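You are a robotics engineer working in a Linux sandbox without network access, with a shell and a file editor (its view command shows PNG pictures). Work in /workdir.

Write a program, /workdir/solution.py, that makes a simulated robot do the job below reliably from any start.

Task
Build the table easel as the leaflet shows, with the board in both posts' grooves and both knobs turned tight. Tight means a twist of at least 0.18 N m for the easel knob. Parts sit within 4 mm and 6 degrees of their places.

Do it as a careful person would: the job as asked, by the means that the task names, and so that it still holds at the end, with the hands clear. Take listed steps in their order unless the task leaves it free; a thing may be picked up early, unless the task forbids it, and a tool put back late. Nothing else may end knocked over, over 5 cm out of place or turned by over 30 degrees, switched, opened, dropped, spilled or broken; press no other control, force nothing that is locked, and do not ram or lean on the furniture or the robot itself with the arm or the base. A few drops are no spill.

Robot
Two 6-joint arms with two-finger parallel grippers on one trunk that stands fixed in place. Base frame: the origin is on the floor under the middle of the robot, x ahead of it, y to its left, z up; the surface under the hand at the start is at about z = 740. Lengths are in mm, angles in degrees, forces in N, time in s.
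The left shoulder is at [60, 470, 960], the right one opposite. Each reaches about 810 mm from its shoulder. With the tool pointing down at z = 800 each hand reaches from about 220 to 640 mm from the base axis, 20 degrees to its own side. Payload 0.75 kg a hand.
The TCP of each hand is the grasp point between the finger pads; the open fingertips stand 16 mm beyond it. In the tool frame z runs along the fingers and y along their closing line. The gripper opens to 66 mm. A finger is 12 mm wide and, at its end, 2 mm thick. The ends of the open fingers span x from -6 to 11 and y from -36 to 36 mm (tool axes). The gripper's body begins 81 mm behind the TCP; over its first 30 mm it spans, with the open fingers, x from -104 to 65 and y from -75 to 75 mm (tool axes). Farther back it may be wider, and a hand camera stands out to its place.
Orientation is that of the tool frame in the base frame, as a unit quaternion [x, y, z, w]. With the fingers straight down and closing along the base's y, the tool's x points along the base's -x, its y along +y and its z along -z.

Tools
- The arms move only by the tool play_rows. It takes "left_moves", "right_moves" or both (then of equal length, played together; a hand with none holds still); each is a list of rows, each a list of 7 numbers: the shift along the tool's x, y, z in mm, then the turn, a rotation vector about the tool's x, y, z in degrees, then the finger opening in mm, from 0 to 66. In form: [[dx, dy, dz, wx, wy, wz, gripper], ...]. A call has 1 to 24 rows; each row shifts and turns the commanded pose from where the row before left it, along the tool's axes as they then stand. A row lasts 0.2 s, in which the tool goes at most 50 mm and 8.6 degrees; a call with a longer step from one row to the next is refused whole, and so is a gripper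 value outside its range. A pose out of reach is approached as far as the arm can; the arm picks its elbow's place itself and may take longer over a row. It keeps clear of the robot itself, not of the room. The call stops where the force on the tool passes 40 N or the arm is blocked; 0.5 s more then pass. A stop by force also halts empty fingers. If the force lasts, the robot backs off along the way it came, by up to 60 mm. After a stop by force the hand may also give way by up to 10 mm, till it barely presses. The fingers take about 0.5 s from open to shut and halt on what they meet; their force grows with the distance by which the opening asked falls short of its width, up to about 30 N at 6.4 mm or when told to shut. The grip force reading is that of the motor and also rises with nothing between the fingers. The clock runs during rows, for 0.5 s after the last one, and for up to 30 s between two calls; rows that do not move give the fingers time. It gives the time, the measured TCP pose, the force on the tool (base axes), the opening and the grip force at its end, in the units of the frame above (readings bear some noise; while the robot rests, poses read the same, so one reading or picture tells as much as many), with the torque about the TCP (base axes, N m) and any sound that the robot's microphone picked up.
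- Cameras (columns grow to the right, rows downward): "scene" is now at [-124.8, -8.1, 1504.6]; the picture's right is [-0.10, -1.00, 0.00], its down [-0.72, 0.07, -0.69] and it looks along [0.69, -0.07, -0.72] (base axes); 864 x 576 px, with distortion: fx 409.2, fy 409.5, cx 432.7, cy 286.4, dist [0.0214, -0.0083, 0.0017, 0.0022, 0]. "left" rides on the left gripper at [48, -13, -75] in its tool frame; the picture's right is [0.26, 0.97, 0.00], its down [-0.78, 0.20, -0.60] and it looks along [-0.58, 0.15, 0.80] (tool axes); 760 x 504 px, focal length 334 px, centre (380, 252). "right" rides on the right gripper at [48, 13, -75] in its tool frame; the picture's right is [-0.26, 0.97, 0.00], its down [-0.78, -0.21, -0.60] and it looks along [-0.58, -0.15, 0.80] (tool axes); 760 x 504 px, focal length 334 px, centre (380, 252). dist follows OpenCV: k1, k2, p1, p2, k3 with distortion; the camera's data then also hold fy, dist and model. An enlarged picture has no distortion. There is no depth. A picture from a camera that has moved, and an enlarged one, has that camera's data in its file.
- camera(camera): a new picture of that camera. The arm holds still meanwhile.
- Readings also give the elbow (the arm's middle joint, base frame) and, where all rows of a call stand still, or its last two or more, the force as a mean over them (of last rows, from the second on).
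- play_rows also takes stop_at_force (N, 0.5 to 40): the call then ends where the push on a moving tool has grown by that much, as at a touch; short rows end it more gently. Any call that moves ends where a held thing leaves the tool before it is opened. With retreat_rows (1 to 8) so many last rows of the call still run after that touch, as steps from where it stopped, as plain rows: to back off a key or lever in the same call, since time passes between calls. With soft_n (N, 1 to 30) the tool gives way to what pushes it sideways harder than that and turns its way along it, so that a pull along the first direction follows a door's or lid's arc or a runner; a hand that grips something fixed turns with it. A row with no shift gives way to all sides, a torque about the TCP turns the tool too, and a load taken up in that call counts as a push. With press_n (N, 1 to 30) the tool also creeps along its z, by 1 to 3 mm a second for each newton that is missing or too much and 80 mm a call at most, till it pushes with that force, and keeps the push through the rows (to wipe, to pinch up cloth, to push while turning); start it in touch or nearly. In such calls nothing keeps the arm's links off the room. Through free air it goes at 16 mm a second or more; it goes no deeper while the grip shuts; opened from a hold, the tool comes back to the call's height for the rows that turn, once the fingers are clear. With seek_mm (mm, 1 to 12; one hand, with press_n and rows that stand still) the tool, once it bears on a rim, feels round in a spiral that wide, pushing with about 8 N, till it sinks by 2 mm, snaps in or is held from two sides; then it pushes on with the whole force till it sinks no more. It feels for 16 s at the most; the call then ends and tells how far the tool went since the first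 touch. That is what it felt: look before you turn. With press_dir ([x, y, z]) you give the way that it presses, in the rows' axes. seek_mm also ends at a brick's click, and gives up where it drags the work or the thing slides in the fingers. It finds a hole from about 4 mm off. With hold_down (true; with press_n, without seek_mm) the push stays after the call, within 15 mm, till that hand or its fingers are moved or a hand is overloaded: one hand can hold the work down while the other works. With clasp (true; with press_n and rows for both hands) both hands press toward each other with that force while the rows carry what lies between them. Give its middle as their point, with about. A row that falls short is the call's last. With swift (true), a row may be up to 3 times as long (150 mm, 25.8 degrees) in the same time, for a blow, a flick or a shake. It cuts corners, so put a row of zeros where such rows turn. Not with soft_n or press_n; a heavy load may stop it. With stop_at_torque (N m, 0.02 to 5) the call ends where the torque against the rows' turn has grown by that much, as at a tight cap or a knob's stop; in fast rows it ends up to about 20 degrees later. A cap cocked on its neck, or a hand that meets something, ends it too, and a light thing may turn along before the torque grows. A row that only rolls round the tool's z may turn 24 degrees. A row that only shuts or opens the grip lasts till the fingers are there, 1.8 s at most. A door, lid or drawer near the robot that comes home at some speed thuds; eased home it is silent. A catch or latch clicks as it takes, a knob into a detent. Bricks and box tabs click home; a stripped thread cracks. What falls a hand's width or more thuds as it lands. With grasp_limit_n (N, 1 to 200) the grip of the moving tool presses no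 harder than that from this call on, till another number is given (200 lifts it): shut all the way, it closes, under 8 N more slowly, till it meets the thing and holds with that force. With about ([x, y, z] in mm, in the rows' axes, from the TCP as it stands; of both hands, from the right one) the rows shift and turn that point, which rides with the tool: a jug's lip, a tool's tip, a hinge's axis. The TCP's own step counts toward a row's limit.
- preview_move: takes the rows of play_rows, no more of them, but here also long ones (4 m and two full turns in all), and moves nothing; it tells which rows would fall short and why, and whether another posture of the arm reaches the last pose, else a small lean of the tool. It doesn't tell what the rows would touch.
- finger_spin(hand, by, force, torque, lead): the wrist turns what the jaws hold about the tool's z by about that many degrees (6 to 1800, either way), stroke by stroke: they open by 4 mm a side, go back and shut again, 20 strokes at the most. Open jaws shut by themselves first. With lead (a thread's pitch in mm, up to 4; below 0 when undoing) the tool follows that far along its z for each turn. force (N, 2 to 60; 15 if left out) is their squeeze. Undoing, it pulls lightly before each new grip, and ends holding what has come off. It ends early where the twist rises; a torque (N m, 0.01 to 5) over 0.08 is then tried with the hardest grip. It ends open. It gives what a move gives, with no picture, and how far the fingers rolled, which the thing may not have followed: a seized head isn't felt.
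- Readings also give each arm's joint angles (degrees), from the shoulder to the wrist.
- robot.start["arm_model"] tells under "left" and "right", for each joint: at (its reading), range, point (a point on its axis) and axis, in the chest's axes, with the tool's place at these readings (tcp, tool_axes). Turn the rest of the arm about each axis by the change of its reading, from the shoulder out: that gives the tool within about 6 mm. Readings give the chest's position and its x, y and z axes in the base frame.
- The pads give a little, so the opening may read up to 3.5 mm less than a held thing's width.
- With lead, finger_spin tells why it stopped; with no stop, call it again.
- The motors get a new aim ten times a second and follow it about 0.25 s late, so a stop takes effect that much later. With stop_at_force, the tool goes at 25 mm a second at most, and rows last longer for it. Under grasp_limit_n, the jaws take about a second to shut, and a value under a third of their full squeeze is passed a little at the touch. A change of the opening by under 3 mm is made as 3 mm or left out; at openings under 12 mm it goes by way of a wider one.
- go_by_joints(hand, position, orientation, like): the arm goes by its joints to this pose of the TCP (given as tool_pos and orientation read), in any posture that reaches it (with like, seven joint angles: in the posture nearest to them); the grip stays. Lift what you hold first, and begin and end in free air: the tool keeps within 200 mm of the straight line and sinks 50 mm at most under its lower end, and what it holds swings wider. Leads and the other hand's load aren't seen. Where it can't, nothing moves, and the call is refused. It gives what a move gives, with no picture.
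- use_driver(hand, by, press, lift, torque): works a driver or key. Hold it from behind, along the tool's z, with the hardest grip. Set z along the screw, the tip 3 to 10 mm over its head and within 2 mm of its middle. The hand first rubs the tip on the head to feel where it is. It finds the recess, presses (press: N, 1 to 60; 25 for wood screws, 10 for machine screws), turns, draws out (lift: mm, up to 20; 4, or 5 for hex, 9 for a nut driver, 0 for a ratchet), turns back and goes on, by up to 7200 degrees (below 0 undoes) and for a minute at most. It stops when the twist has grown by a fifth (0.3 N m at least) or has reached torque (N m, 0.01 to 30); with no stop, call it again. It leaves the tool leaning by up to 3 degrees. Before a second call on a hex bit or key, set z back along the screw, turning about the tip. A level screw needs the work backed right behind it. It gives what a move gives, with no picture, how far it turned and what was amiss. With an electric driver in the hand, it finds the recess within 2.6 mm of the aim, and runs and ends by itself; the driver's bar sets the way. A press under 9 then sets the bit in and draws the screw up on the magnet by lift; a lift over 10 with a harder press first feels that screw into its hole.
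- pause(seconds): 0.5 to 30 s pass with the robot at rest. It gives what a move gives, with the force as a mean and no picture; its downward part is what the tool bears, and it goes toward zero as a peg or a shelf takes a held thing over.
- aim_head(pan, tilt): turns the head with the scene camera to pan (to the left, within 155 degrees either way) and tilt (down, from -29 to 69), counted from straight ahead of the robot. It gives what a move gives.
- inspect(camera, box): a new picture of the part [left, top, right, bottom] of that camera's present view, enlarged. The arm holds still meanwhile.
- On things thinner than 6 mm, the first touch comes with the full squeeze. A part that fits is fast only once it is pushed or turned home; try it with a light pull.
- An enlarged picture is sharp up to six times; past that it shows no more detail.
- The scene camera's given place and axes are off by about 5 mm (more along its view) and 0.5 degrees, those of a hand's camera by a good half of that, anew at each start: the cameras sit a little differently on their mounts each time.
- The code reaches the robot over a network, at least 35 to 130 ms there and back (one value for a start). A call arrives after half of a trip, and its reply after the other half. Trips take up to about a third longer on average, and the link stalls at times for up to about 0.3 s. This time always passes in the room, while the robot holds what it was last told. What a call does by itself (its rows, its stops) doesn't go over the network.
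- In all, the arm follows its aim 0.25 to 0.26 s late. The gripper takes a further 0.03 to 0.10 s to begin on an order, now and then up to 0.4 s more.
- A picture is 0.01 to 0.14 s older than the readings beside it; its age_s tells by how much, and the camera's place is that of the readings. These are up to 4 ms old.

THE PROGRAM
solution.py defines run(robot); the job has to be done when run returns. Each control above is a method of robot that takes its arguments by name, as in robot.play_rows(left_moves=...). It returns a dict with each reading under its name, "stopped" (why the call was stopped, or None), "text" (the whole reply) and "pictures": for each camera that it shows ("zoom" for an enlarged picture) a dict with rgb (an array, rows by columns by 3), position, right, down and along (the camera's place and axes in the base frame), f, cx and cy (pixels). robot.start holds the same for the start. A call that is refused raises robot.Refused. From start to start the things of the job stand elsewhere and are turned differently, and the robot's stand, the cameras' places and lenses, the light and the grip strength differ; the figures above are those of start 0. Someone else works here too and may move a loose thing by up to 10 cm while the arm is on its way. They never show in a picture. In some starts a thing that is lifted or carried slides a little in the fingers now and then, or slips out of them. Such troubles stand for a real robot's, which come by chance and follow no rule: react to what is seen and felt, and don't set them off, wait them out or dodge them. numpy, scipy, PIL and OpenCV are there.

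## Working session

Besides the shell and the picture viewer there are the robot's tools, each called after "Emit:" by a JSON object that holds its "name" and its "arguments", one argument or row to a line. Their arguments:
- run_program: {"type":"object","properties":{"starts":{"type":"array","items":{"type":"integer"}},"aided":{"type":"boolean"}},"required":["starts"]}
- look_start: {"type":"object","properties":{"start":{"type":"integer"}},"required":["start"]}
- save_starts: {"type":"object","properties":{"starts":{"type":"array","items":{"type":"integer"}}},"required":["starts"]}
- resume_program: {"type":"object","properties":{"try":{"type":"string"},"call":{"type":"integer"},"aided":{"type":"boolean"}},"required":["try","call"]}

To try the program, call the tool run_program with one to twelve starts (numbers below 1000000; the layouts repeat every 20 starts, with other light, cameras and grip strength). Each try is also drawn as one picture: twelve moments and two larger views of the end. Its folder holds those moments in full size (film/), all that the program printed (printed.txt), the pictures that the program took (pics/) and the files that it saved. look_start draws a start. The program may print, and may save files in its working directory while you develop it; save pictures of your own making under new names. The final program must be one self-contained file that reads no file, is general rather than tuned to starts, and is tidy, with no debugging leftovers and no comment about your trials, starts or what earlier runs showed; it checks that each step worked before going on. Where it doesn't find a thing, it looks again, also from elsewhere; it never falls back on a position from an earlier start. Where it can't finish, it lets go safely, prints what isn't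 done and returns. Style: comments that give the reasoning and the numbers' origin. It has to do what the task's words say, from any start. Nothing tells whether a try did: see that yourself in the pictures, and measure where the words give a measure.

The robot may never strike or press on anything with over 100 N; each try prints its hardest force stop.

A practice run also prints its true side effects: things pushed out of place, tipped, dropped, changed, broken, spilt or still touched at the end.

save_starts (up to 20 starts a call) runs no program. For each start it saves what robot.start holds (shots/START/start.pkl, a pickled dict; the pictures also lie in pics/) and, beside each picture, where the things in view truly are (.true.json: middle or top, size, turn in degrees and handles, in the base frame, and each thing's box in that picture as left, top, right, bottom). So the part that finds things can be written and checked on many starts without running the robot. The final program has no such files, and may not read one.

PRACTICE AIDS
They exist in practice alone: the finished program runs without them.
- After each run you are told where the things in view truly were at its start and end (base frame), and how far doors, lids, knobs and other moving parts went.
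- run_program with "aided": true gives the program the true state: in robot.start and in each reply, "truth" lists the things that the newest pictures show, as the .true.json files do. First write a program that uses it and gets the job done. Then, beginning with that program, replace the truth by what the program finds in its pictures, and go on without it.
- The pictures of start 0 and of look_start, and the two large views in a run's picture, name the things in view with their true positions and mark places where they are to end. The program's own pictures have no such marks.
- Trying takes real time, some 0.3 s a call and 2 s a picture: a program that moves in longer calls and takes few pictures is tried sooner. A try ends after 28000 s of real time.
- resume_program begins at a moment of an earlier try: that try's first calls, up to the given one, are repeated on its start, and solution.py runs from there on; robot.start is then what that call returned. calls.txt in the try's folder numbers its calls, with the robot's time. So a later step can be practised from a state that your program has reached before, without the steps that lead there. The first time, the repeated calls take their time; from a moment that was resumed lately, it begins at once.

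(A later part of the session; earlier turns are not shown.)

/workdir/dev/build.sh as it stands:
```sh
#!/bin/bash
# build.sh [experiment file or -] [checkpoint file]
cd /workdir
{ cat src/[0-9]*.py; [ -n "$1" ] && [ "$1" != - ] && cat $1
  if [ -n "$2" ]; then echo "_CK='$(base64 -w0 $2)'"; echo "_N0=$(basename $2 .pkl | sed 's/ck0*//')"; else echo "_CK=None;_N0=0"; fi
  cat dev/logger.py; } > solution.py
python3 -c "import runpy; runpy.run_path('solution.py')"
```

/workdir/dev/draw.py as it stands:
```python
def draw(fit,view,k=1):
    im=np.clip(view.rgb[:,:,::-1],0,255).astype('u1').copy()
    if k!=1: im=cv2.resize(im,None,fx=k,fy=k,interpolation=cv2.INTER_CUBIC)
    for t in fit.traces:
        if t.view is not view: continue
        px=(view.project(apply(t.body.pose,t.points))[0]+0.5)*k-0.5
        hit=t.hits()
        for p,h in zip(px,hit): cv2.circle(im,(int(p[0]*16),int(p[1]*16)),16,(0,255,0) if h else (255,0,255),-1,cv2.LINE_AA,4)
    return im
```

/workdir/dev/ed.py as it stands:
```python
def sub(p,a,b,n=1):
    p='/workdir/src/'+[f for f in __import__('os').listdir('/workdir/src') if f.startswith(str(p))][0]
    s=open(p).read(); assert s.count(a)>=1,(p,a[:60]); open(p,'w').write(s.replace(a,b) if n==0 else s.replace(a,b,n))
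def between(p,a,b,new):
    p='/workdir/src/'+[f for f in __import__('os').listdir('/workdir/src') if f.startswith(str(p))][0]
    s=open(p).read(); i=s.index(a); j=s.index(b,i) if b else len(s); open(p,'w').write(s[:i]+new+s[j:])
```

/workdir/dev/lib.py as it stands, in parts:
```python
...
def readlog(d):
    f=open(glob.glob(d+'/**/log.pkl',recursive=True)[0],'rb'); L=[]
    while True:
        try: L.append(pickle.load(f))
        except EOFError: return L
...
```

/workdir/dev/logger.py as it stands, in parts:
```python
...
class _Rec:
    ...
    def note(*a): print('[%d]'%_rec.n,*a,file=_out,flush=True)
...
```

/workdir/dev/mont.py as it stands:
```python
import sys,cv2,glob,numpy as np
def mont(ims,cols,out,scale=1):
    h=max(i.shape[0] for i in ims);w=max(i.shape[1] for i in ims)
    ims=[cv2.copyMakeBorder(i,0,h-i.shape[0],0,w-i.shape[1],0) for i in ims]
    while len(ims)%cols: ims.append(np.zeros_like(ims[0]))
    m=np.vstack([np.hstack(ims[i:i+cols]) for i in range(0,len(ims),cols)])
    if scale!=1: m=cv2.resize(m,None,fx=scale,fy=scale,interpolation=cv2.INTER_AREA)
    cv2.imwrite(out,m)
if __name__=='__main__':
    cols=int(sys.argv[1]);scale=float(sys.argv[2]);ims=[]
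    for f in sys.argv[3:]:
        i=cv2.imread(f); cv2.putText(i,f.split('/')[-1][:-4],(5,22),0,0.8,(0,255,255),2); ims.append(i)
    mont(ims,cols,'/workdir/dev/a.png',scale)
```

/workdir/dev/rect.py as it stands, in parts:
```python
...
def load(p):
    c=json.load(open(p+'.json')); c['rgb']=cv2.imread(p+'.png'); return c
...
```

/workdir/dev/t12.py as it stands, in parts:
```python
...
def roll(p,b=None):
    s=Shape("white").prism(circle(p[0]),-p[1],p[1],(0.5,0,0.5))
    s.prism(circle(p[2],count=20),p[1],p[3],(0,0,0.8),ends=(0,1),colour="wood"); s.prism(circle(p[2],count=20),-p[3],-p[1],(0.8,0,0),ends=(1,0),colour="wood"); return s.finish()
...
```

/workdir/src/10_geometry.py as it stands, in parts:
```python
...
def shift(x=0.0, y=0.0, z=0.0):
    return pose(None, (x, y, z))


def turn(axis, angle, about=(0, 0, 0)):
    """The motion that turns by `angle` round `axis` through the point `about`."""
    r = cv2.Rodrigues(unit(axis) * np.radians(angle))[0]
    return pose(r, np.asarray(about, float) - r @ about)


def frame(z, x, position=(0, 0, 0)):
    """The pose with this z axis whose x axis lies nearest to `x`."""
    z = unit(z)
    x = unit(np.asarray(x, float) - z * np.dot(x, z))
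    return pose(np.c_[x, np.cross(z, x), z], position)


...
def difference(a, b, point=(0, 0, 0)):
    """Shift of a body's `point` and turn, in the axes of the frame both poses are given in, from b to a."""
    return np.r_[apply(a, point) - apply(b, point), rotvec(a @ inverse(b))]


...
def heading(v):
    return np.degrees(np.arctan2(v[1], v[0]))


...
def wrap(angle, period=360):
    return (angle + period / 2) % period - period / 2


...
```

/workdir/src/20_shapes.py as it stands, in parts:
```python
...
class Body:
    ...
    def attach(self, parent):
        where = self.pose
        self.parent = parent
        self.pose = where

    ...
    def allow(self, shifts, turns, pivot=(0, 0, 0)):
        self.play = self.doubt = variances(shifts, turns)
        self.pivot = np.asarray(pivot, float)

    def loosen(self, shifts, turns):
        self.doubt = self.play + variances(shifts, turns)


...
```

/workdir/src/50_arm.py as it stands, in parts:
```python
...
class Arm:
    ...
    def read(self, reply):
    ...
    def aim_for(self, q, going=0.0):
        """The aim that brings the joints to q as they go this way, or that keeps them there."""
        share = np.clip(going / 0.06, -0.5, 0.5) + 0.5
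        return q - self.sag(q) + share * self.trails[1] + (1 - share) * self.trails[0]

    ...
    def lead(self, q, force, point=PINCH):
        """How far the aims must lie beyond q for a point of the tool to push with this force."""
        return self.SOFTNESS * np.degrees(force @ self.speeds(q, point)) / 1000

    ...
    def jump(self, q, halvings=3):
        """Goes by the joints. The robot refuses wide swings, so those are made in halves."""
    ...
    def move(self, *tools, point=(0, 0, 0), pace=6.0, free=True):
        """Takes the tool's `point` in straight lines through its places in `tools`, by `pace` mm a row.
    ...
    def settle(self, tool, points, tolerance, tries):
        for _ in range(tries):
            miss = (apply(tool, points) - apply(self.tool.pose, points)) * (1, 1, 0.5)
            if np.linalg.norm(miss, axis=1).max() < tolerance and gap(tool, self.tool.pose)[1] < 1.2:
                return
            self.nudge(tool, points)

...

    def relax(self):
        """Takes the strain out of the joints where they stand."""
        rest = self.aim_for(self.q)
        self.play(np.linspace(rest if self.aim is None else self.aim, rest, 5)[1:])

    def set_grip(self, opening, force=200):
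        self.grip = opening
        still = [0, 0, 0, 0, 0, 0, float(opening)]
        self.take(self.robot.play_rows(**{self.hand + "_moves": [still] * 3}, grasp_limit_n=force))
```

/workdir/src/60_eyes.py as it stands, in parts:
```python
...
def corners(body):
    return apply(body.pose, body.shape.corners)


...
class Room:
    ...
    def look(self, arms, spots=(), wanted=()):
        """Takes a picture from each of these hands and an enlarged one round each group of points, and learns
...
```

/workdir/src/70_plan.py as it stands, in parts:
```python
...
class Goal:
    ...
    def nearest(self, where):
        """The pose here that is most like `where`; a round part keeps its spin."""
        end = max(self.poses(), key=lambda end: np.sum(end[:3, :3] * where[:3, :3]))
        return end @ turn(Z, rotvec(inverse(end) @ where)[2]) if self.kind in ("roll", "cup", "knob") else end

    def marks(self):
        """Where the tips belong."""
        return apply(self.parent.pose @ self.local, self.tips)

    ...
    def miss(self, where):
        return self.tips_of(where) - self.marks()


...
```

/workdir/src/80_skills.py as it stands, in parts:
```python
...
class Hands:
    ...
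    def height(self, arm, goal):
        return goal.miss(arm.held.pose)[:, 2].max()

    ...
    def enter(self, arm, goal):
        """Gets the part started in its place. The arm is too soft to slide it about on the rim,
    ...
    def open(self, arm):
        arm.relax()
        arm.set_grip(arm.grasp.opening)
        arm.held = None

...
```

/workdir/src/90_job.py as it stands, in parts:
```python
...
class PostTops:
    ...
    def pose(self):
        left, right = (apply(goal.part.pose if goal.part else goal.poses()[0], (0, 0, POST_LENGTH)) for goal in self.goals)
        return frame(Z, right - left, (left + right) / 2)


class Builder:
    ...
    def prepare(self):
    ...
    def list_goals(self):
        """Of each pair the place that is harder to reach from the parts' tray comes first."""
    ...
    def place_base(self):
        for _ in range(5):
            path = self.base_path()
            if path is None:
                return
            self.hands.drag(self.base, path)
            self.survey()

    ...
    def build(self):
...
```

```bash
cd /workdir && ls runs/018_start34 | head -30; for s in 23 29 34; do echo == $s; grep -A1 -n "KNOB" runs/018_start$s/notes.txt | cut -c1-420 | grep -v "^--" | head -24; done; ls start0/pics pics | head -30
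```

```text
calls.txt
ck070.pkl
ck154.pkl
ck201.pkl
ck252.pkl
ck288.pkl
ck330.pkl
ck362.pkl
ck426.pkl
ck469.pkl
ck504.pkl
film
film.png
fits.pkl
log.pkl
notes.txt
pics
printed.txt
solution.py
== 23
330:[479] KNOB dropped [-0.32  0.1   7.29] [-54.  24.  74.   4.  83.  39.] 31.8 None
331-[480]    pressed [1.13 0.16 6.65]
334:[483] KNOB spin 180 [0.51 0.97 1.47] [-55.  25.  74.   5.  83. 148.] 65.9 (None, '', [0.11, -0.01, 0.07], [1.5, -3.4, 3.0])
335-[485]       fit  roll 0.45 | [ 0.1  -0.57 -0.94  0.39  0.16 -0.29]
337:[486] KNOB spin 360 [ 0.17  0.82 10.21] [-55.  25.  72.   6.  84. 175.] 65.5 (None, '', [-0.04, -0.01, -0.02], [0.2, 0.2, 2.0])
338-[488]       fit   | [-0.3   0.04 -0.15  0.16  0.04  0.2 ]
340:[489] KNOB spin 720 [-0.92  0.89  3.09] [-55.  26.  72.   7.  85. 175.] 65.5 (None, '', [0.02, 0.12, 0.11], [2.4, -3.1, 3.7])
341-[491]       fit  post 0.65 | [0.03 0.06 0.25 0.02 0.03 0.07]
343:[492] KNOB spin 1440 [-2.76 -3.63  7.66] [-56.  26.  71.   7.  86. 159.] 65.9 (None, '', [-0.09, 0.02, 0.13], [-1.3, 1.8, 2.0])
344-[494]       fit   | [ 0.12 -0.01 -0.34  0.14 -0.05 -0.23]
347:[495] KNOB spin 1440 [-0.79  2.46  0.25] [-56.  27.  71.   8.  86. 149.] 31.4 ('the arm has no room for the strokes', '', [0.01, 0.05, 0.14], [2.9, -5.0, 0.0])
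348-[497]       fit  rail 0.63 | [-0.05 -0.16 -0.44  0.04  0.14 -0.04]
== 29
346:[480] KNOB dropped [-1.59  0.22  9.16] [-48.  24.  73.  -1.  80. 106.] 32.2 None
347-[481]    pressed [-1.41 -0.06  7.96]
351:[484] KNOB spin 180 [-3.8   1.73  0.11] [-48.  24.  74.  -1.  79. 148.] 32.3 ('the arm has no room for the strokes', '', [-0.05, 0.13, 0.12], [-2.9, 2.0, 0.0])
352-[486]       fit  knob 0.63 | [ 0.42 -0.42  0.04 -0.04  0.4  -0.04]
== 34
387:[527] KNOB dropped [ 1.8  -2.34 10.94] [ -54.   27.   68.    1.   88. -144.] 32.1 None
388-[528]    pressed [ 2.33 -2.98 10.85]
391:[531] KNOB spin 180 [0.52 2.33 9.94] [-54.  27.  68.   1.  88.  36.] 50.4 (None, '', [0.06, 0.13, 0.06], [1.5, -1.9, 4.0])
392-[533]       fit  post 0.60 knob 0.38 post 0.54 | [-0.58 -0.8   0.43  0.04  0.17  0.07]
394:[534] KNOB spin 360 [-1.14  2.92  1.98] [-54.  27.  70.   2.  87. 145.] 53.6 (None, '', [0.01, -0.08, 0.1], [2.6, -3.3, 0.9])
395-[536]       fit  roll 0.51 post 0.45 knob 0.59 | [-0.59 -0.38 -0.19  0.34  0.17 -0.11]
397:[537] KNOB spin 720 [-0.82  1.51 -4.62] [-55.  27.  72.   2.  85. 175.] 65.5 (None, '', [0.05, 0.07, 0.06], [1.2, -0.4, 0.6])
398-[539]       fit  knob 0.54 finger 0.63 | [ 0.02 -0.27  0.3   0.06 -0.07 -0.04]
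400:[540] KNOB spin 1440 [-5.64  1.08  4.14] [-55.  27.  72.   3.  86. 175.] 65.9 (None, '', [0.02, -0.01, 0.02], [2.7, -2.6, 2.3])
401-[542]       fit  finger 0.58 | [-0.15  0.15 -0.41  0.05  0.11 -0.01]
404:[543] KNOB spin 1440 [-3.8   6.13 33.56] [-55.  27.  66.   3.  93. 157.] 65.9 ('the force on the tool changed by as much as was asked; the commanded pose is now the measured one', '', [-0.11, -0.03, 0.07], [-2.5, 3.1, -2.6])
405-[545]       fit  rail 0.54 post 0.53 knob 0.10 | [-0.28 -0.16  0.12  0.12 -0.07  0.03]
pics:

start0/pics:
000_left.json
000_left.png
000_right.json
000_right.png
000_scene.json
000_scene.png
```

```bash
cd /workdir && python3 - <<'E'
exec(open('dev/lib.py').read())
L=readlog('runs/018_start34')
for i,(n,k,r) in enumerate(L):
    if n=='finger_spin':
        print(i,k); print(r['text'][:1200]); print([x for x in r.keys()])
E
cat runs/018_start34/printed.txt | head -40
```

```text
531 {'hand': 'left', 'by': 180, 'force': 15, 'torque': 0.26, 'lead': 1.0}
time_s: 875.7
left_tool_pos: [344.4, 89.1, 970.9]
left_orientation: [0.707, 0.706, 0.016, -0.031]
left_wrist_force: [1.5, -1.9, 4.0]
left_mean force: [1.59, -3.1, 4.3]
left_moment: [0.06, 0.13, 0.06]
left_grip_width: 50.4
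left_gripper_force: 0.1
left_joint angles: [53.8, 27.2, 0.0, 68.4, -1.3, 88.2, -36.2]
left_elbow: [172.1, 317.0, 1200.1]
right_tool_pos: [255.4, -516.9, 1050.3]
right_orientation: [0.032, 0.999, 0.018, 0.007]
right_wrist_force: [1.1, 0.4, 0.1]
right_mean force: [1.48, -0.32, 0.04]
right_moment: [0.0, 0.01, -0.02]
right_grip_width: 44.1
right_gripper_force: 0.2
right_joint angles: [-15.6, -30.4, 0.0, 120.2, 2.2, 89.9, -12.0]
right_elbow: [-37.1, -442.9, 1249.0]
chest position: [-0.0, -0.0, 960.1]
chest axes: [[1.0, 0.0, 0.0], [0.0, 1.0, 0.0], [0.0, 0.0, 1.0]]
head pan, tilt: [0.0, 52.0]
fingers rolled: 180.0
strokes: 2
['stopped', 'text', 'time_s', 'left_tool_pos', 'left_orientation', 'left_wrist_force', 'left_mean force', 'left_moment', 'left_grip_width', 'left_gripper_force', 'left_joint angles', 'left_elbow', 'right_tool_pos', 'right_orientation', 'right_wrist_force', 'right_mean force', 'right_moment', 'right_grip_width', 'right_gripper_force', 'right_joint angles', 'right_elbow', 'chest position', 'chest axes', 'head pan, tilt', 'fingers rolled', 'strokes', 'pictures']
534 {'hand': 'left', 'by': 360, 'force': 15, 'torque': 0.26, 'lead': 1.0}
time_s: 935.9
left_tool_pos: [341.3, 88.7, 964.1]
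left_orientation: [0.985, -0.167, -0.013, -0.035]
left_wrist_force: [2.6, -3.3, 0.9]
left_mean force: [2.84, -4.05, 1.34]
left_moment: [0.01, -0.08, 0.1]
left_grip_width: 53.6
left_gripper_force: 0.0
left_joint angles: [54.3, 27.1, 0.0, 69.9, -1.8, 86.9, -144.9]
left_elbow: [171.0, 316.0, 1199.8]
right_tool_pos: [255.1, -516.9, 1050.5]
right_orientation: [0.032, 0.999, 0.017, 0.008]
right_wrist_force: [-0.1, 0.6, 0.2]
right_mean force: [-0.07, -0.23, 0.05]
right_moment: [-0.03, -0.03, -0.02]
right_grip_width: 44.1
right_gripper_force: 0.0
right_joint angles: [-15.6, -30.5, 0.0, 120.2, 2.2, 89.9, -12.0]
right_elbow: [-37.1, -442.9, 1249.0]
chest position: [-0.0, -0.0, 960.1]
chest axes: [[1.0, 0.0, 0.0], [0.0, 1.0, 0.0], [0.0, 0.0, 1.0]]
head pan, tilt: [0.0, 52.0]
fingers rolled: 292.0
strokes: 7
['stopped', 'text', 'time_s', 'left_tool_pos', 'left_orientation', 'left_wrist_force', 'left_mean force', 'left_moment', 'left_grip_width', 'left_gripper_force', 'left_joint angles', 'left_elbow', 'right_tool_pos', 'right_orientation', 'right_wrist_force', 'right_mean force', 'right_moment', 'right_grip_width', 'right_gripper_force', 'right_joint angles', 'right_elbow', 'chest position', 'chest axes', 'head pan, tilt', 'fingers rolled', 'strokes', 'pictures']
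537 {'hand': 'left', 'by': 720, 'force': 15, 'torque': 0.26, 'lead': 1.0}
time_s: 997.6
left_tool_pos: [340.5, 90.7, 955.7]
left_orientation: [0.905, -0.423, -0.019, -0.034]
left_wrist_force: [1.2, -0.4, 0.6]
left_mean force: [1.41, -1.01, 1.21]
left_moment: [0.05, 0.07, 0.06]
left_grip_width: 65.5
left_gripper_force: 0.2
left_joint angles: [54.5, 26.8, 0.0, 72.1, -2.4, 84.9, -175.3]
left_elbow: [168.9, 316.9, 1201.0]
right_tool_pos: [255.1, -516.9, 1050.6]
right_orientation: [0.032, 0.999, 0.017, 0.008]
right_wrist_force: [0.4, 0.0, 0.0]
right_mean force: [0.02, -0.21, -0.17]
right_moment: [-0.02, 0.01, 0.01]
right_grip_width: 44.1
right_gripper_force: 0.0
right_joint angles: [-15.6, -30.5, 0.0, 120.2, 2.2, 89.9, -12.0]
right_elbow: [-37.1, -442.9, 1249.0]
chest position: [-0.0, -0.0, 960.1]
chest axes: [[1.0, 0.0, 0.0], [0.0, 1.0, 0.0], [0.0, 0.0, 1.0]]
head pan, tilt: [0.0, 52.0]
fingers rolled: 138.0
strokes: 3
['stopped', 'text', 'time_s', 'left_tool_pos', 'left_orientation', 'left_wrist_force', 'left_mean force', 'left_moment', 'left_grip_width', 'left_gripper_force', 'left_joint angles', 'left_elbow', 'right_tool_pos', 'right_orientation', 'right_wrist_force', 'right_mean force', 'right_moment', 'right_grip_width', 'right_gripper_force', 'right_joint angles', 'right_elbow', 'chest position', 'chest axes', 'head pan, tilt', 'fingers rolled', 'strokes', 'pictures']
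540 {'hand': 'left', 'by': 1440, 'force': 15, 'torque': 0.26, 'lead': 1.0}
time_s: 1060.8
left_tool_pos: [336.2, 89.0, 957.6]
left_orientation: [0.902, -0.429, -0.02, -0.04]
left_wrist_force: [2.7, -2.6, 2.3]
left_mean force: [2.43, -2.16, 2.06]
left_moment: [0.02, -0.01, 0.02]
left_grip_width: 65.9
left_gripper_force: 0.0
left_joint angles: [55.3, 26.8, 0.0, 71.7, -2.9, 85.6, -175.2]
left_elbow: [166.9, 315.0, 1201.0]
right_tool_pos: [255.1, -516.9, 1050.6]
right_orientation: [0.032, 0.999, 0.017, 0.008]
right_wrist_force: [0.2, 0.6, 0.5]
right_mean force: [0.07, 0.14, -0.04]
right_moment: [0.03, -0.04, -0.02]
right_grip_width: 44.1
right_gripper_force: 0.0
right_joint angles: [-15.6, -30.5, 0.0, 120.2, 2.2, 89.9, -12.0]
right_elbow: [-37.1, -442.9, 1249.0]
chest position: [-0.0, -0.0, 960.1]
chest axes: [[1.0, 0.0, 0.0], [0.0, 1.0, 0.0], [0.0, 0.0, 1.0]]
head pan, tilt: [0.0, 52.0]
fingers rolled: 13.0
strokes: 3
['stopped', 'text', 'time_s', 'left_tool_pos', 'left_orientation', 'left_wrist_force', 'left_mean force', 'left_moment', 'left_grip_width', 'left_gripper_force', 'left_joint angles', 'left_elbow', 'right_tool_pos', 'right_orientation', 'right_wrist_force', 'right_mean force', 'right_moment', 'right_grip_width', 'right_gripper_force', 'right_joint angles', 'right_elbow', 'chest position', 'chest axes', 'head pan, tilt', 'fingers rolled', 'strokes', 'pictures']
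543 {'hand': 'left', 'by': 1440, 'force': 15, 'torque': 0.26, 'lead': 1.0}
time_s: 1090.4
left_tool_pos: [335.0, 90.5, 988.4]
left_orientation: [0.958, -0.28, -0.023, -0.05]
left_wrist_force: [-2.5, 3.1, -2.6]
left_moment: [-0.11, -0.03, 0.07]
left_grip_width: 65.9
left_gripper_force: 0.0
left_joint angles: [55.3, 26.9, 0.0, 65.7, -2.8, 93.1, -157.3]
left_elbow: [168.0, 315.3, 1200.9]
right_tool_pos: [255.1, -516.9, 1050.6]
right_orientation: [0.032, 0.999, 0.017, 0.008]
right_wrist_force: [-0.2, 0.2, -0.9]
right_moment: [-0.04, -0.02, 0.02]
right_grip_width: 44.1
right_gripper_force: 0.0
right_joint angles: [-15.6, -30.5, 0.0, 120.2, 2.2, 89.9, -12.0]
right_elbow: [-37.1, -442.9, 1249.0]
chest position: [-0.0, -0.0, 960.1]
chest axes: [[1.0, 0.0, 0.0], [0.0, 1.0, 0.0], [0.0, 0.0, 1.0]]
head pan, tilt: [0.0, 52.0]
stopped: the force on the tool changed by as much as was asked; the commanded pose is now the measured one
fingers rolled: 0.0
strokes: 0
['stopped', 'text', 'time_s', 'left_tool_pos', 'left_orientation', 'left_wrist_force', 'left_moment', 'left_grip_width', 'left_gripper_force', 'left_joint angles', 'left_elbow', 'right_tool_pos', 'right_orientation', 'right_wrist_force', 'right_moment', 'right_grip_width', 'right_gripper_force', 'right_joint angles', 'right_elbow', 'chest position', 'chest axes', 'head pan, tilt', 'fingers rolled', 'strokes', 'pictures']
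CRASH SystemError('knob')
calls 550 wall 1504 s
```

```bash
cd /workdir && python3 - <<'E'
exec(open('dev/lib.py').read())
for s in (23,29):
  L=readlog('runs/018_start%d'%s)
  for i,(n,k,r) in enumerate(L):
    if n=='finger_spin': print(s,i,k['by'],r['fingers rolled'],r['strokes'],r['time_s'])
E
grep -n "knob seen" runs/018_start23/notes.txt; sed -n 305,332p runs/018_start23/notes.txt | cut -c1-200; cat shots/0/pics/000_scene.true.json | python3 -c "
import json,sys
for t in json.load(sys.stdin)['things']:
    if 'knob' in t['name'] or 'post' in t['name']: print(t)"; grep -n "cand\|fit" runs/018_start20/notes.txt | head; ls runs/018_start20/pics | head -40
```

```text
23 483 180 171.0 5 803.4
23 486 360 47.0 3 872.2
23 489 720 3.0 3 938.5
23 492 1440 153.0 4 1005.8
23 495 1440 62.0 3 1036.7
29 484 180 133.0 5 787.1
336:[485]    knob seen [-0.84  0.5   5.3 ] [1.77 3.59 0.  ]
339:[488]    knob seen [-0.88  1.2   5.2 ] [ 3.38  3.12 -0.  ]
342:[491]    knob seen [-0.95  1.03  5.15] [ 3.53  3.14 -0.  ]
345:[494]    knob seen [-1.21  0.29  4.99] [ 1.72  3.09 -0.  ]
349:[497]    knob seen [-0.89 -0.32  4.79] [ 2.11  3.29 -0.  ]
351:[502]    knob seen [ 0.33 -0.36  4.75] [ 2.15 -2.47 -0.  ]
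[446]    pushed 0 [-0.59 -1.02  1.57]
[447]    slid [0.27 1.24 1.23]
[449]       fit  finger 0.53 | [-0.25 -0.41 -0.2   0.    0.05  0.02]
[449]    seen [0.33 0.78 1.02] [ 0.51  0.01 -0.  ]
[454]       fit   | [ 0.22 -0.08  0.06  0.07 -0.07  0.02]
[454] END knob [ 1.14  0.42 -0.34] [-0.1  -2.35  0.  ]
[456]       fit  post 0.58 |
[456] CHECKPOINT
[456] PLAN left knob -> left knob 0.2 left [-3.5  0.  13. ] [-59.  32.  58.   6.  89.  33.] [ -54.   22.   73.    4.   84. -142.]
[460]       fit   | [-0.09 -1.17 -0.12  0.06  0.1   0.12]
[463]       fit  finger 0.58 | [-0.24 -0.19 -0.21  0.05  0.    0.  ]
[465]       nudge [ 0.1  -0.13  0.27  0.    0.    0.  ] miss [ 0.03  0.13 -0.17 -0.06 -0.    0.12]
[465] at grasp [ 0.43 -0.52 -0.3   0.05 -0.02 -0.04]
[466] closed 31.8 30
[469]       fit  roll 0.45 finger 0.50 | [-0.04 -0.11  0.1   0.03 -0.01  0.09]
[469] lifted 31.8 [ 0.06 -0.1  -0.86  0.33  4.53 -0.6 ]
[472]       fit  finger 0.61 | [-0.71 -0.18  0.12  0.03  0.01  0.08]
[472]    seen [ 0.48 -1.9  25.01] [-5.18 -0.69 -0.  ]
[475]       fit  finger 0.62 | [-0.06 -0.29  0.04  0.07  0.01  0.05]
[475]    seen [ 0.85 -1.33 17.73] [-1.38  0.13 -0.  ]
[476]       nudge [0.   0.31 0.34 0.   0.   0.  ] miss [-0.01  0.1  -0.17 -0.13 -0.07 -0.01]
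[477]       nudge [ 0.08 -0.14  0.23  0.    0.    0.  ] miss [-0.09  0.06 -0.2   0.07  0.11 -0.01]
[478]       nudge [0.06 0.   0.1  0.   0.   0.  ] miss [ 0.02 -0.01 -0.09 -0.03 -0.02  0.05]
[478]    settled [ 0.3  -0.37 13.96]
[479]       nudge [0.   0.68 0.07 0.   0.   0.  ] miss [ 0.01  0.08  0.02 -0.08  0.04 -0.01]
[479] KNOB dropped [-0.32  0.1   7.29] [-54.  24.  74.   4.  83.  39.] 31.8 None
[480]    pressed [1.13 0.16 6.65]
[482]       fit  post 0.49 finger 0.58 | [-0.05  0.07  0.11  0.06 -0.14  0.01]
{'name': 'grooved post', 'centre': [462.0, -314.0, 755.0], 'size': [22.0, 22.0, 202.0], 'yaw': -51.0, 'tilt': 90, 'foot_top_z': [744.0, 766.0], 'box': [523, 288, 558, 359]}
{'name': 'grooved post', 'centre': [462.0, -368.0, 755.0], 'size': [22.0, 22.0, 202.0], 'yaw': -51.0, 'tilt': 90, 'foot_top_z': [744.0, 766.0], 'box': [545, 286, 582, 357]}
{'name': 'easel knob', 'centre': [309.0, -349.0, 754.0], 'size': [33.0, 33.0, 21.0], 'yaw': 91.0, 'tilt': 0, 'foot_top_z': [744.0, 765.0], 'box': [566, 366, 584, 383]}
{'name': 'easel knob', 'centre': [310.0, -429.0, 754.0], 'size': [33.0, 33.0, 21.0], 'yaw': 91.0, 'tilt': 0, 'foot_top_z': [744.0, 765.0], 'box': [604, 362, 622, 380]}
1:[8]    cand tray [   0.62  434.   -418.      0.  ] [179.96   0.67]
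2:[9]    cand tray [  0.48 446.   236.   176.  ] [294.42   0.71]
3:[10]    cand tray [   0.62  434.   -418.      0.  ] [174.99   0.67]
4:[11]    cand tray [   0.42  404.   -400.     92.  ] [-341.93    0.48]
5:[12]    cand tray [   0.42  400.   -432.     88.  ] [-399.77    0.46]
6:[13]    cand base [  0.92 422.1  -94.    88.  ] [-610.41    0.44]
7:[14]    cand base [  0.55 388.1  -50.   176.  ] [-1360.22     0.23]
8:[15]    cand base [   0.54  434.1  -142.    172.  ] [-1404.02     0.22]
9:[16]    cand base [  0.53 416.1  -48.     8.  ] [-1801.68     0.1 ]
10:[17]    cand base [   0.5  412.1 -148.   160. ] [-1898.58     0.08]
000_left.json
000_left.png
000_right.json
000_right.png
000_scene.json
000_scene.png
001_left.json
001_left.png
003_right.json
003_right.png
007_scene.json
007_scene.png
008_zoom.json
008_zoom.png
009_zoom.json
009_zoom.png
010_zoom.json
010_zoom.png
011_zoom.json
011_zoom.png
012_zoom.json
012_zoom.png
013_zoom.json
013_zoom.png
014_zoom.json
014_zoom.png
015_zoom.json
015_zoom.png
016_zoom.json
016_zoom.png
017_zoom.json
017_zoom.png
018_zoom.json
018_zoom.png
019_zoom.json
019_zoom.png
020_zoom.json
020_zoom.png
021_zoom.json
021_zoom.png
```

```bash
cd /workdir && python3 - <<'E'
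exec(open('dev/ed.py').read())
sub(50,'''    def relax(self):''','''    def roll(self, angle, pace, push=0.0, torque=None):
        """Turns the last joint alone, by `pace` degrees a row, while the hand pushes down with `push` N.
        Tells whether the twist against it has grown by `torque` N m, which ends the turn."""
        if self.aim is None:
            self.jump(self.q)
        start = self.aim_for(self.q) + self.lead(self.q, -push * Z)
        start[5] = self.aim[5]
        count = min(int(abs(angle) / pace) + 1, 23)
        rows = self.rows([start]) + [[0, 0, 0, 0, 0, angle / count, float(self.grip)]] * count
        self.aim = start + (0, 0, 0, 0, 0, angle)
        reply = self.robot.play_rows(**{self.hand + "_moves": rows}, **({"stop_at_torque": torque} if torque else {}))
        note("   rolled", round(angle), pace, round(reply[self.hand + "_joint angles"][6] * self.mirror[5] - self.q[5], 1), reply[self.hand + "_moment"], reply[self.hand + "_wrist_force"], reply[self.hand + "_grip_width"], reply[self.hand + "_gripper_force"], reply["text"].split("head pan")[1][18:])
        self.read(reply)
        if reply["stopped"]:
            self.aim = None
        return bool(reply["stopped"])

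    def relax(self):''')
E
cat > dev/e9.py <<'E'
def experiment(B):
    B.prepare(); B.list_goals(); B.goals=[g for g in B.goals if g.kind in('post','rail','knob','cup')]; B.place_base(); B.build()
def experiment_knob(B,arm,goal):
    R,H=B.room,B.hands; part=arm.held; hand=arm.hand; A='left' in goal.title
    H.enter(arm,goal); note('KNOB on',goal.miss(part.pose).ravel(),arm.q.round())
    def reopen():
        arm.relax(); arm.set_grip(54); arm.held=None
        part.attach(B.base); part.allow((0.3,0.3,0.6),(0.7,0.7,8),(0,0,0))
    def regrip(force):
        back=60*int((arm.q[5]+165)/60)
        if back: arm.roll(-back,22)
        part.loosen((0.5,0.5,1),(1,1,15)); R.look([arm],[corners(part)],[])
        want=goal.marks()[0]+(0,0,H.height(arm,goal) if arm.held else goal.miss(part.pose)[0,2])+13*Z
        tool=frame(-Z,arm.tool.pose[:3,0],want)@shift(0,0,-10)
        note('KNOB seen',goal.miss(part.pose).ravel(),difference(part.pose,goal.nearest(part.pose))[3:],'hand off',difference(arm.tool.pose,tool,(0,0,10)),'phase',round(wrap(heading(part.pose[:3,0])-heading(tool[:3,0]),60)))
        arm.settle(tool,[np.array([0,0,10.])],1.3,2)
        arm.set_grip(0,force)
    tight=False
    for stroke in range(12):
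        if stroke or arm.q[5]>100:
            reopen(); regrip(12 if A else 200)
        if arm.roll(min(160-arm.q[5],320),14 if A else 14,3,0.12 if A else 0.25):
            note('KNOB stop',stroke,goal.miss(part.pose).ravel(),arm.q.round(1))
            tight=True; break
    for torque in (0.15,0.25,0.25,0.35) if tight else ():
        reopen(); regrip(200)
        arm.roll(44,2,2,torque)
    reopen()
    arm.move(arm.tool.pose@shift(0,0,-30),free=False); part.loosen(0.5,1); R.look([arm],[corners(part)],[])
    note('END knob',goal.miss(part.pose).ravel(),difference(part.pose,goal.nearest(part.pose))[3:])
E
dev/build.sh dev/e9.py && echo ok
```

```text
ok
```

Emit:
{"name": "run_program", "arguments": {
  "starts": [23,29,34,25],
  "aided": true
}}

```text
start 23: the program ran to its end; ended at 1858 s after 1268 calls; force stops 0; side effects: none; picture: runs/019_start23/film.png
truly, at the start (base frame, mm): easel base middle [393.0, -9.0, 755.0], turned 80.0 degrees; roll fork middle [362.0, 300.0, 750.0], turned -86.0 degrees; grooved post middle [487.0, -226.0, 755.0], turned -65.0 degrees; water cup middle [359.0, 432.0, 771.0], turned -90.0 degrees; roll fork middle [361.0, 232.0, 750.0], turned -93.0 degrees; grooved post middle [482.0, -280.0, 755.0], turned -65.0 degrees; water cup middle [358.0, 361.0, 771.0], turned -90.0 degrees; easel board middle [513.0, 331.0, 758.0], turned -90.0 degrees; easel rail middle [475.0, -337.0, 750.0], turned -6.0 degrees; paper roll middle [463.0, -415.0, 767.0], turned -6.0 degrees; easel knob middle [331.0, -245.0, 754.0], turned 84.0 degrees; easel knob middle [301.0, -400.0, 754.0], turned -180.0 degrees; easel tray middle [446.0, -327.0, 752.0], turned -96.0 degrees; easel tray middle [453.0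, 332.0, 748.0], turned -90.0 degrees
truly, at the end (base frame, mm): easel base middle [325.0, 55.0, 755.0], turned -79.0 degrees; roll fork middle [362.0, 301.0, 750.0], turned -87.0 degrees; grooved post middle [484.0, -224.0, 755.0], turned -79.0 degrees; water cup middle [289.0, -36.0, 775.0], turned 54.0 degrees; roll fork middle [361.0, 232.0, 750.0], turned -94.0 degrees; grooved post middle [305.0, 152.0, 849.0], turned -79.0 degrees; water cup middle [257.0, 125.0, 775.0], turned 101.0 degrees; easel board middle [513.0, 332.0, 758.0], turned -91.0 degrees; easel rail middle [318.0, 53.0, 913.0], turned 97.0 degrees; paper roll middle [463.0, -415.0, 767.0], turned -6.0 degrees; easel knob middle [316.0, 29.0, 780.0], turned -81.0 degrees; easel knob middle [297.0, -396.0, 754.0], turned 155.0 degrees; easel tray middle [453.0, 332.0, 748.0], turned -91.0 degrees; easel tray middle [446.0, -327.0, 752.0], turned -96.0 degrees
calls 1263 wall 2582 s

start 29: the program ran to its end; ended at 1133 s after 745 calls; force stops 3, the hardest at 40 N; side effects: easel post1 is still touched; picture: runs/019_start29/film.png
truly, at the start (base frame, mm): easel base middle [476.0, -2.0, 755.0], turned -93.0 degrees; roll fork middle [404.0, 288.0, 750.0], turned -77.0 degrees; grooved post middle [521.0, -206.0, 755.0], turned -60.0 degrees; water cup middle [378.0, 419.0, 771.0], turned -81.0 degrees; roll fork middle [415.0, 221.0, 750.0], turned -84.0 degrees; grooved post middle [521.0, -260.0, 755.0], turned -60.0 degrees; water cup middle [390.0, 348.0, 771.0], turned -81.0 degrees; easel board middle [547.0, 345.0, 758.0], turned -81.0 degrees; easel rail middle [520.0, -318.0, 750.0], turned 0.0 degrees; paper roll middle [515.0, -396.0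, 767.0], turned 0.0 degrees; easel knob middle [368.0, -240.0, 754.0], turned 90.0 degrees; easel knob middle [368.0, -424.0, 754.0], turned -92.0 degrees; easel tray middle [488.0, 335.0, 748.0], turned -81.0 degrees
truly, at the end (base frame, mm): easel base middle [416.0, -25.0, 755.0], turned -65.0 degrees; roll fork middle [404.0, 288.0, 750.0], turned -77.0 degrees; grooved post middle [358.0, -1.0, 781.0], turned 16.0 degrees; water cup middle [378.0, 419.0, 771.0], turned -81.0 degrees; roll fork middle [415.0, 221.0, 750.0], turned -84.0 degrees; grooved post middle [376.0, 64.0, 894.0], turned -65.0 degrees; water cup middle [390.0, 348.0, 771.0], turned -81.0 degrees; easel board middle [547.0, 345.0, 758.0], turned -81.0 degrees; easel rail middle [421.0, -26.0, 977.0], turned 116.0 degrees; paper roll middle [515.0, -397.0, 767.0], turned 0.0 degrees; easel knob middle [378.0, 63.0, 996.0], turned 49.0 degrees; easel knob middle [368.0, -425.0, 754.0], turned -91.0 degrees; easel tray middle [488.0, 335.0, 748.0], turned -81.0 degrees; easel tray middle [490.0, -311.0, 752.0], turned -90.0 degrees
CRASH Trouble('no free way for the right arm')
calls 742 wall 1827 s

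start 34: the program ran to its end; ended at 2152 s after 1694 calls; force stops 0; side effects: none; picture: runs/019_start34/film.png
truly, at the start (base frame, mm): easel base middle [465.0, -54.0, 755.0], turned -81.0 degrees; roll fork middle [347.0, 254.0, 750.0], turned -91.0 degrees; grooved post middle [468.0, -253.0, 755.0], turned -50.0 degrees; water cup middle [355.0, 387.0, 771.0], turned -95.0 degrees; roll fork middle [341.0, 187.0, 750.0], turned -98.0 degrees; grooved post middle [469.0, -307.0, 755.0], turned -50.0 degrees; water cup middle [349.0, 315.0, 771.0], turned -95.0 degrees; easel board middle [501.0, 273.0, 758.0], turned -95.0 degrees; easel rail middle [469.0, -365.0, 750.0], turned 1.0 degrees; paper roll middle [465.0, -443.0, 767.0], turned 1.0 degrees; easel knob middle [316.0, -290.0, 754.0], turned 91.0 degrees; easel knob middle [317.0, -370.0, 754.0], turned 91.0 degrees; easel tray middle [441.0, 279.0, 748.0], turned -95.0 degrees; easel tray middle [439.0, -358.0, 752.0], turned -89.0 degrees
truly, at the end (base frame, mm): easel base middle [346.0, -27.0, 755.0], turned -89.0 degrees; roll fork middle [347.0, 254.0, 750.0], turned -91.0 degrees; grooved post middle [385.0, -309.0, 758.0], turned 111.0 degrees; water cup middle [295.0, -111.0, 775.0], turned 77.0 degrees; roll fork middle [341.0, 187.0, 750.0], turned -98.0 degrees; grooved post middle [317.0, -144.0, 783.0], turned 123.0 degrees; water cup middle [291.0, 54.0, 775.0], turned -161.0 degrees; easel board middle [501.0, 273.0, 758.0], turned -95.0 degrees; easel rail middle [429.0, -188.0, 776.0], turned 112.0 degrees; paper roll middle [465.0, -443.0, 767.0], turned 1.0 degrees; easel knob middle [407.0, -87.0, 793.0], turned -58.0 degrees; easel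 knob middle [481.0, -273.0, 760.0], turned -68.0 degrees; easel tray middle [439.0, -358.0, 752.0], turned -89.0 degrees; easel tray middle [441.0, 279.0, 748.0], turned -95.0 degrees
calls 1691 wall 3249 s

start 25: the program ran to its end; ended at 53 s after 46 calls; force stops 0; side effects: none; picture: runs/019_start25/film.png
truly, at the start (base frame, mm): easel base middle [379.0, -62.0, 755.0], turned -88.0 degrees; roll fork middle [351.0, 236.0, 750.0], turned -89.0 degrees; grooved post middle [472.0, -258.0, 755.0], turned -61.0 degrees; water cup middle [353.0, 369.0, 771.0], turned -93.0 degrees; roll fork middle [348.0, 168.0, 750.0], turned -96.0 degrees; grooved post middle [471.0, -312.0, 755.0], turned -61.0 degrees; water cup middle [350.0, 297.0, 771.0], turned -93.0 degrees; easel board middle [504.0, 262.0, 758.0], turned -93.0 degrees; easel rail middle [469.0, -370.0, 750.0], turned -1.0 degrees; paper roll middle [462.0, -448.0, 767.0], turned -1.0 degrees; easel knob middle [318.0, -289.0, 754.0], turned 89.0 degrees; easel knob middle [301.0, -456.0, 754.0], turned -79.0 degrees; easel tray middle [444.0, 265.0, 748.0], turned -93.0 degrees; easel tray middle [439.0, -361.0, 752.0], turned -91.0 degrees
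truly, at the end (base frame, mm): easel base middle [467.0, -37.0, 755.0], turned -73.0 degrees; roll fork middle [351.0, 236.0, 750.0], turned -89.0 degrees; grooved post middle [472.0, -258.0, 755.0], turned -61.0 degrees; water cup middle [353.0, 369.0, 771.0], turned -93.0 degrees; roll fork middle [348.0, 168.0, 750.0], turned -96.0 degrees; grooved post middle [471.0, -312.0, 755.0], turned -61.0 degrees; water cup middle [350.0, 297.0, 771.0], turned -93.0 degrees; easel board middle [504.0, 262.0, 758.0], turned -93.0 degrees; easel rail middle [469.0, -370.0, 750.0], turned -1.0 degrees; paper roll middle [462.0, -448.0, 767.0], turned -1.0 degrees; easel knob middle [318.0, -289.0, 754.0], turned 89.0 degrees; easel knob middle [301.0, -456.0, 754.0], turned -79.0 degrees; easel tray middle [444.0, 265.0, 748.0], turned -93.0 degrees; easel tray middle [439.0, -361.0, 752.0], turned -91.0 degrees
CRASH Trouble("the base isn't where it was expected")
calls 46 wall 75 s
```

```bash
cd /workdir && python3 dev/brief.py 019_start23 019_start29 019_start34 019_start25 | cut -c1-420
```

```text
== 019_start23
[71] base [393.1  14.1] -4.5 wanted [394.6  12.7] -5.4
[110] base [345.7   2.1] -89.1 wanted [344.8   0.  ] -89.9
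[113] left post -> left post 4.0 right: L10 s0 END 0.3/0.2 1°
[148] right post -> socket 6.1 right: <164 TROUBLE right post the right hand can't bring the post there as it holds it> <170 TROUBLE right post the right hand can't bring the post there as it holds it>
[181] right post -> socket 6.2 right: <197 TROUBLE right post the right hand can't bring the post there as it holds it> <203 TROUBLE right post the right hand can't bring the post there as it holds it>
[214] right post -> socket 6.5 right: {post 0.9} <230 TROUBLE right post the right hand can't bring the post there as it holds it> {base 0.14} <243 lost base [344.71   2.51 755.51]> <244 found base [326.73  57.4  755.  ] [-0.  0.  1.]>
[245] rail -> rail 7.4 right: S21 p14 s2 s-2 {rail 0.87} END 3.3/3.9 12°
[283] rail -> rail 2.2 left: S21 p17 s-4 {rail 0.3} <318 TROUBLE rail the rail isn't where it was expected> {rail 0.56}
[323] rail -> rail 2.2 left: {rail 0.9} S21 p18 s-2 {rail 0.89} END 3.5/4.5 13°
[358] rail -> rail 2.2 left: S19 p16 s-3 {rail 0.86} END 4.0/4.0 12°
[391] rail -> rail 2.2 left: S23 p21 S21 p18 s-1 {rail 0.82} END 4.2/3.9 12°
[437] rail -> rail 2.2 left: S22 p18 S20 p15 s-2 {rail 0.86} END 3.4/4.2 13°
[490] rail -> rail 2.2 left: S20 p16 s1 {rail 0.86} END 3.9/4.4 13°
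[526] rail -> rail 2.2 left: S22 p18 S22 p19 S19 p14 s-1 {rail 0.4} <589 TROUBLE rail the rail isn't where it was expected> {rail 0.58}
[594] left knob -> rail's top 1.1 right: S2 s-2 {knob 0.54} END 10.2/-13.9 1°
[635] left knob -> left knob 1.6 left: S11 p11 S10 p9 S10 p10 S9 p9 S9 p9 S11 p11 S11 p10 S11 p11 S11 p11 S10 p9 <764 TROUBLE left knob the knob doesn't go in> S12 S12 S12 S13 S13 S12 S13 S13 S13 S12 <867 TROUBLE left knob the knob doesn't go in>
[879] left knob -> left knob 1.0 left: {knob 0.86} S9 p9 S12 S12 S12 S11 p9 S12 S12 S9 p9 S12 S11 p11 <989 TROUBLE left knob the knob doesn't go in> S12 S12 S12 S12 S12 S12 S12 S10 p9 S12 S12 <1102 TROUBLE left knob the knob doesn't go in> {knob 0.0} <1115 lost knob [332.24  55.04 930.89]> <1116 found knob [317.92  31.08 780.5 ] [ 0. -0.  1.]>
[1116] left knob -> rail's top 1.1 right: S1 {knob 0.09} <1146 TROUBLE left knob the knob isn't where it was expected> {knob 0.0} <1152 lost knob [324.32  74.56 949.41]> <1153 found knob [ 295.47 -392.56  754.5 ] [ 0.  0. -1.]> <1153 TROUBLE right knob no hand can bring a knob to its place> <1156 TROUBLE right knob no hand can bring a knob to its place> <1160 TROUBLE right knob no hand can bring a knob to its place> 
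[1171] right cup -> right cup 3.4 left: S20 p20 S18 p16 s-2 END 0.6/-1.6 1°
[1225] left cup -> left cup 1.3 left: S17 p16 s-2 END 0.2/-1.1 0°
== 019_start29
[64] base [389.3   0.3] -90.0 wanted [389.2   0.  ] -89.9
[67] left post -> left post 7.4 right: L11 s0 END 0.1/0.5 0°
[103] right post -> socket 8.2 right: L10 s1 s1 END 0.7/1.0 1°
[140] right post -> right post 1.4 right: L9 s1 END 0.1/0.4 1°
[174] rail -> rail 6.2 right: S23 p16 s2 s2 END 0.7/1.1 2°
[209] left knob -> rail's top 1.4 right: S2 s0 END 1.4/-0.1 2°
[243] left knob -> left knob 0.1 left: S9 p7 <336 STOPPED play_rows stopped in row 16 (left hand): the held thing left the tool; the commanded pose is now the measured one> END 1.0/0.5 5°
[378] left knob -> left knob 0.2 left: {post 0.31} <394 TROUBLE left knob the post isn't where it was expected> {rail 0.69}
[406] rail -> rail 2.7 left: {rail 0.75} {post 0.88} {post 0.54} {post 0.89} S21 p20 {post 0.58} S19 p19 s22 p19 s21 p15 p10 p8 {post 0.59} {rail 0.68} END 11.0/19.4 6° {knob 0.56}
[475] left post -> left post 5.2 left: {post 0.51} L14 s12 s11 p11 s11 p10 END 0.6/1.1 3° {rail 0.8} {knob 0.97}
[520] right post -> right post 4.9 right: {post 0.82} {base 0.74} {post 0.85} {base 0.76} {base 0.23} <543 TROUBLE right post the base isn't where it was expected> {base 0.17} <555 lost base [388.43 -22.73 765.51]> <558 found base [424.41 -32.2  755.  ] [0. 0. 1.]> {rail 0.9} {post 0.16} <560 lost post [389.42 -87.97 865.58]> {post 0.63} {knob 0.09} <562 lost knob [397.38 110.63 967.88]> <566 found knob [474.94  -4.9
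[586] left post -> left post 6.7 left: {post 0.41} <590 TROUBLE left post the post isn't where it was expected> {knob 0.0} <596 lost knob [474.94  -4.91 786.57]> <600 found knob [476.23  -4.85 786.57] [-1. -0. -0.]>
[620] left post -> left post 6.7 left: <625 STOPPED play_rows stopped in row 16 (left hand): the force on the tool passed its limit at 40 N (the readings are from after the stop); th> <625 TROUBLE left post the left arm was stopped: stopped in row 16 (left hand): the force on the tool passed its limit at 40 N (the readings ar> {post 0.61} {knob 0.0} <631 lost knob [476.17  -4.97 786.57]> <635 found knob [476.57  -3.6
[655] left post -> left post 1.4 left: <660 STOPPED play_rows stopped in row 16 (left hand): the force on the tool passed its limit at 40 N (the readings are from after the stop); th> <660 TROUBLE left post the left arm was stopped: stopped in row 16 (left hand): the force on the tool passed its limit at 40 N (the readings ar> {knob 0.0} <666 lost knob [477.06  -3.95 786.62]> <670 found knob [502.09 -30.28 786.57] [-
[690] left post -> left post 1.3 left: <695 STOPPED play_rows stopped in row 17 (left hand): the force on the tool passed its limit at 40 N (the readings are from after the stop); th> <695 TROUBLE left post the left arm was stopped: stopped in row 17 (left hand): the force on the tool passed its limit at 40 N (the readings ar> {knob 0.0} <701 lost knob [501.64 -30.33 786.54]> <705 found knob [481.47  -1.1  786.57] [-
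[725] right post -> socket 9.4 right: <738 TROUBLE right post no free way for the right arm>
  File "solution.py", line 2274, in run
  File "solution.py", line 2190, in experiment
  File "solution.py", line 2184, in build
  File "solution.py", line 2082, in survey
  File "solution.py", line 1717, in park
  File "solution.py", line 1702, in go
  File "solution.py", line 1539, in way
    raise Trouble(f"no free way for the {arm.hand} arm")
<run_path>.Trouble: no free way for the right arm
== 019_start34
[67] base [337.0 -10.9] -90.6 wanted [338.8 -10.1] -89.9
[70] left post -> left post 4.1 right: L12 s1 END 0.1/0.7 1°
[106] right post -> socket 7.0 right: L10 s1 END 0.4/0.9 1°
[143] right post -> right post 1.2 right: L9 s1 END 0.1/0.6 0°
[178] rail -> rail 4.6 right: S21 p18 S20 p17 s2 s2 END 1.1/1.4 2°
[236] left knob -> rail's top 0.9 right: S4 s1 END 1.9/0.4 2°
[270] left knob -> left knob 0.0 left: S9 p9 S12 S12 S12 S12 S12 S12 S8 p8 <429 STOPPED play_rows stopped in row 4 (left hand): the torque grew by the amount asked; the commanded pose is now the measured one> END 0.7/1.3 4°
[468] right knob -> right knob 0.1 right: S11 p11 S11 p11 S11 p11 S11 p11 S11 p11 S12 S11 p11 S11 p11 S12 S10 p7 <615 STOPPED play_rows stopped in row 6 (right hand): the torque grew by the amount asked; the commanded pose is now the measured one> END 0.4/5.2 3°
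[659] left knob -> left knob 0.1 left: {post 0.66} S18 S12 S12 {post 1.0} {post 1.0} S12 {knob 0.75} S15 <736 TROUBLE left knob the knob has left the fingers> {rail 0.99} {knob 0.65}
[747] left post -> left post 5.3 left: {post 0.27} <751 TROUBLE left post the post isn't where it was expected> {post 0.85}
[758] left post -> left post 5.2 left: {post 0.37} <762 TROUBLE left post the post isn't where it was expected>
[768] left post -> left post 5.2 left: {post 0.5} <779 TROUBLE left post the fingers didn't close on the post> {rail 0.04} <786 lost rail [344.46 -11.13 942.09]> {post 0.15} <787 lost post [339.66 100.68 839.94]> {knob 0.24} <788 lost knob [348.34  87.43 967.27]> {knob 0.97} <813 found post [268.73 220.2  755.  ] [ 0.  1. -0.]> <813 found knob [258.   412.24 756.57] [-1. -0. -0.]>
[822] left post -> socket 9.7 left: {post 0.19} <826 TROUBLE left post the post isn't where it was expected> {post 0.11} <831 lost post [268.73 220.2  755.  ]> {knob 0.0} <832 lost knob [258.   412.24 756.57]> <856 found knob [258.47 413.88 756.57] [-1. -0. -0.]> <865 TROUBLE left post no hand can bring a post to its place> {knob 0.0} <869 lost knob [258.47 413.88 756.57]> <893 found knob [258.22 412.35 756.57] [-1. 
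[1089] left knob -> rail's top 0.5 left: {knob 0.15} <1093 TROUBLE left knob the knob isn't where it was expected> {knob 0.0} <1098 lost knob [258.66 413.45 756.57]> <1122 found post [268.37 219.93 755.  ] [-0.  1. -0.]> <1122 found knob [257.81 359.23 750.5 ] [ 0. -0.  1.]>
[1131] left knob -> left knob 1.3 left: {knob 0.24} <1135 TROUBLE left knob the knob isn't where it was expected> {post 0.1} <1140 lost post [268.37 219.93 755.  ]> {knob 0.16} <1141 lost knob [257.81 359.23 750.5 ]> <1165 found knob [259.67 410.77 756.57] [-1. -0. -0.]>
[1174] left knob -> rail's top 0.5 left: {knob 0.11} <1178 TROUBLE left knob the knob isn't where it was expected> {knob 0.0} <1183 lost knob [259.67 410.77 756.57]> <1207 found post [268.47 220.47 755.  ] [ 0.  1. -0.]> <1207 found knob [258.12 359.43 750.5 ] [ 0. -0.  1.]>
[1216] right knob -> right knob 0.1 right: {post 0.42} {post 0.39} <1236 TROUBLE right knob the post isn't where it was expected> {base 0.94} {post 0.15} <1244 lost post [ 345.69 -138.55  841.78]> {post 0.14} <1245 lost post [268.73 220.9  755.05]> {knob 0.16} <1246 lost knob [258.12 359.43 750.5 ]> {knob 0.49} {knob 0.44} <1294 TROUBLE right post the knob isn't where it was expected> {knob 0.0} <1306 lost knob [ 332
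[1525] right cup -> right cup 1.2 left: {cup 0.99} S19 p19 S18 p16 s1 END 0.2/-1.8 0° {rail 0.73} {knob 0.43} {knob 0.39} <1582 lost knob [414.11 -80.62 780.52]> <1590 found post [ 280.92 -188.3   751.  ] [-1.  0. -0.]> <1590 found knob [410.6  -95.74 780.5 ] [ 0. -0. -1.]>
[1610] left cup -> left cup 0.1 left: S17 p17 S17 p16 s-2 END 0.1/-2.0 1° {post 0.2} <1666 lost post [ 280.67 -188.39  751.07]> {knob 0.41} <1671 found post [ 279.14 -188.82  751.  ] [-1.  0. -0.]>
== 019_start25
{base 0.07}
  File "solution.py", line 2274, in run
  File "solution.py", line 2190, in experiment
  File "solution.py", line 2074, in place_base
  File "solution.py", line 1931, in drag
  File "solution.py", line 1148, in look
    raise Trouble(f"the {thing.name} isn't where it was expected")
<run_path>.Trouble: the base isn't where it was expected
```

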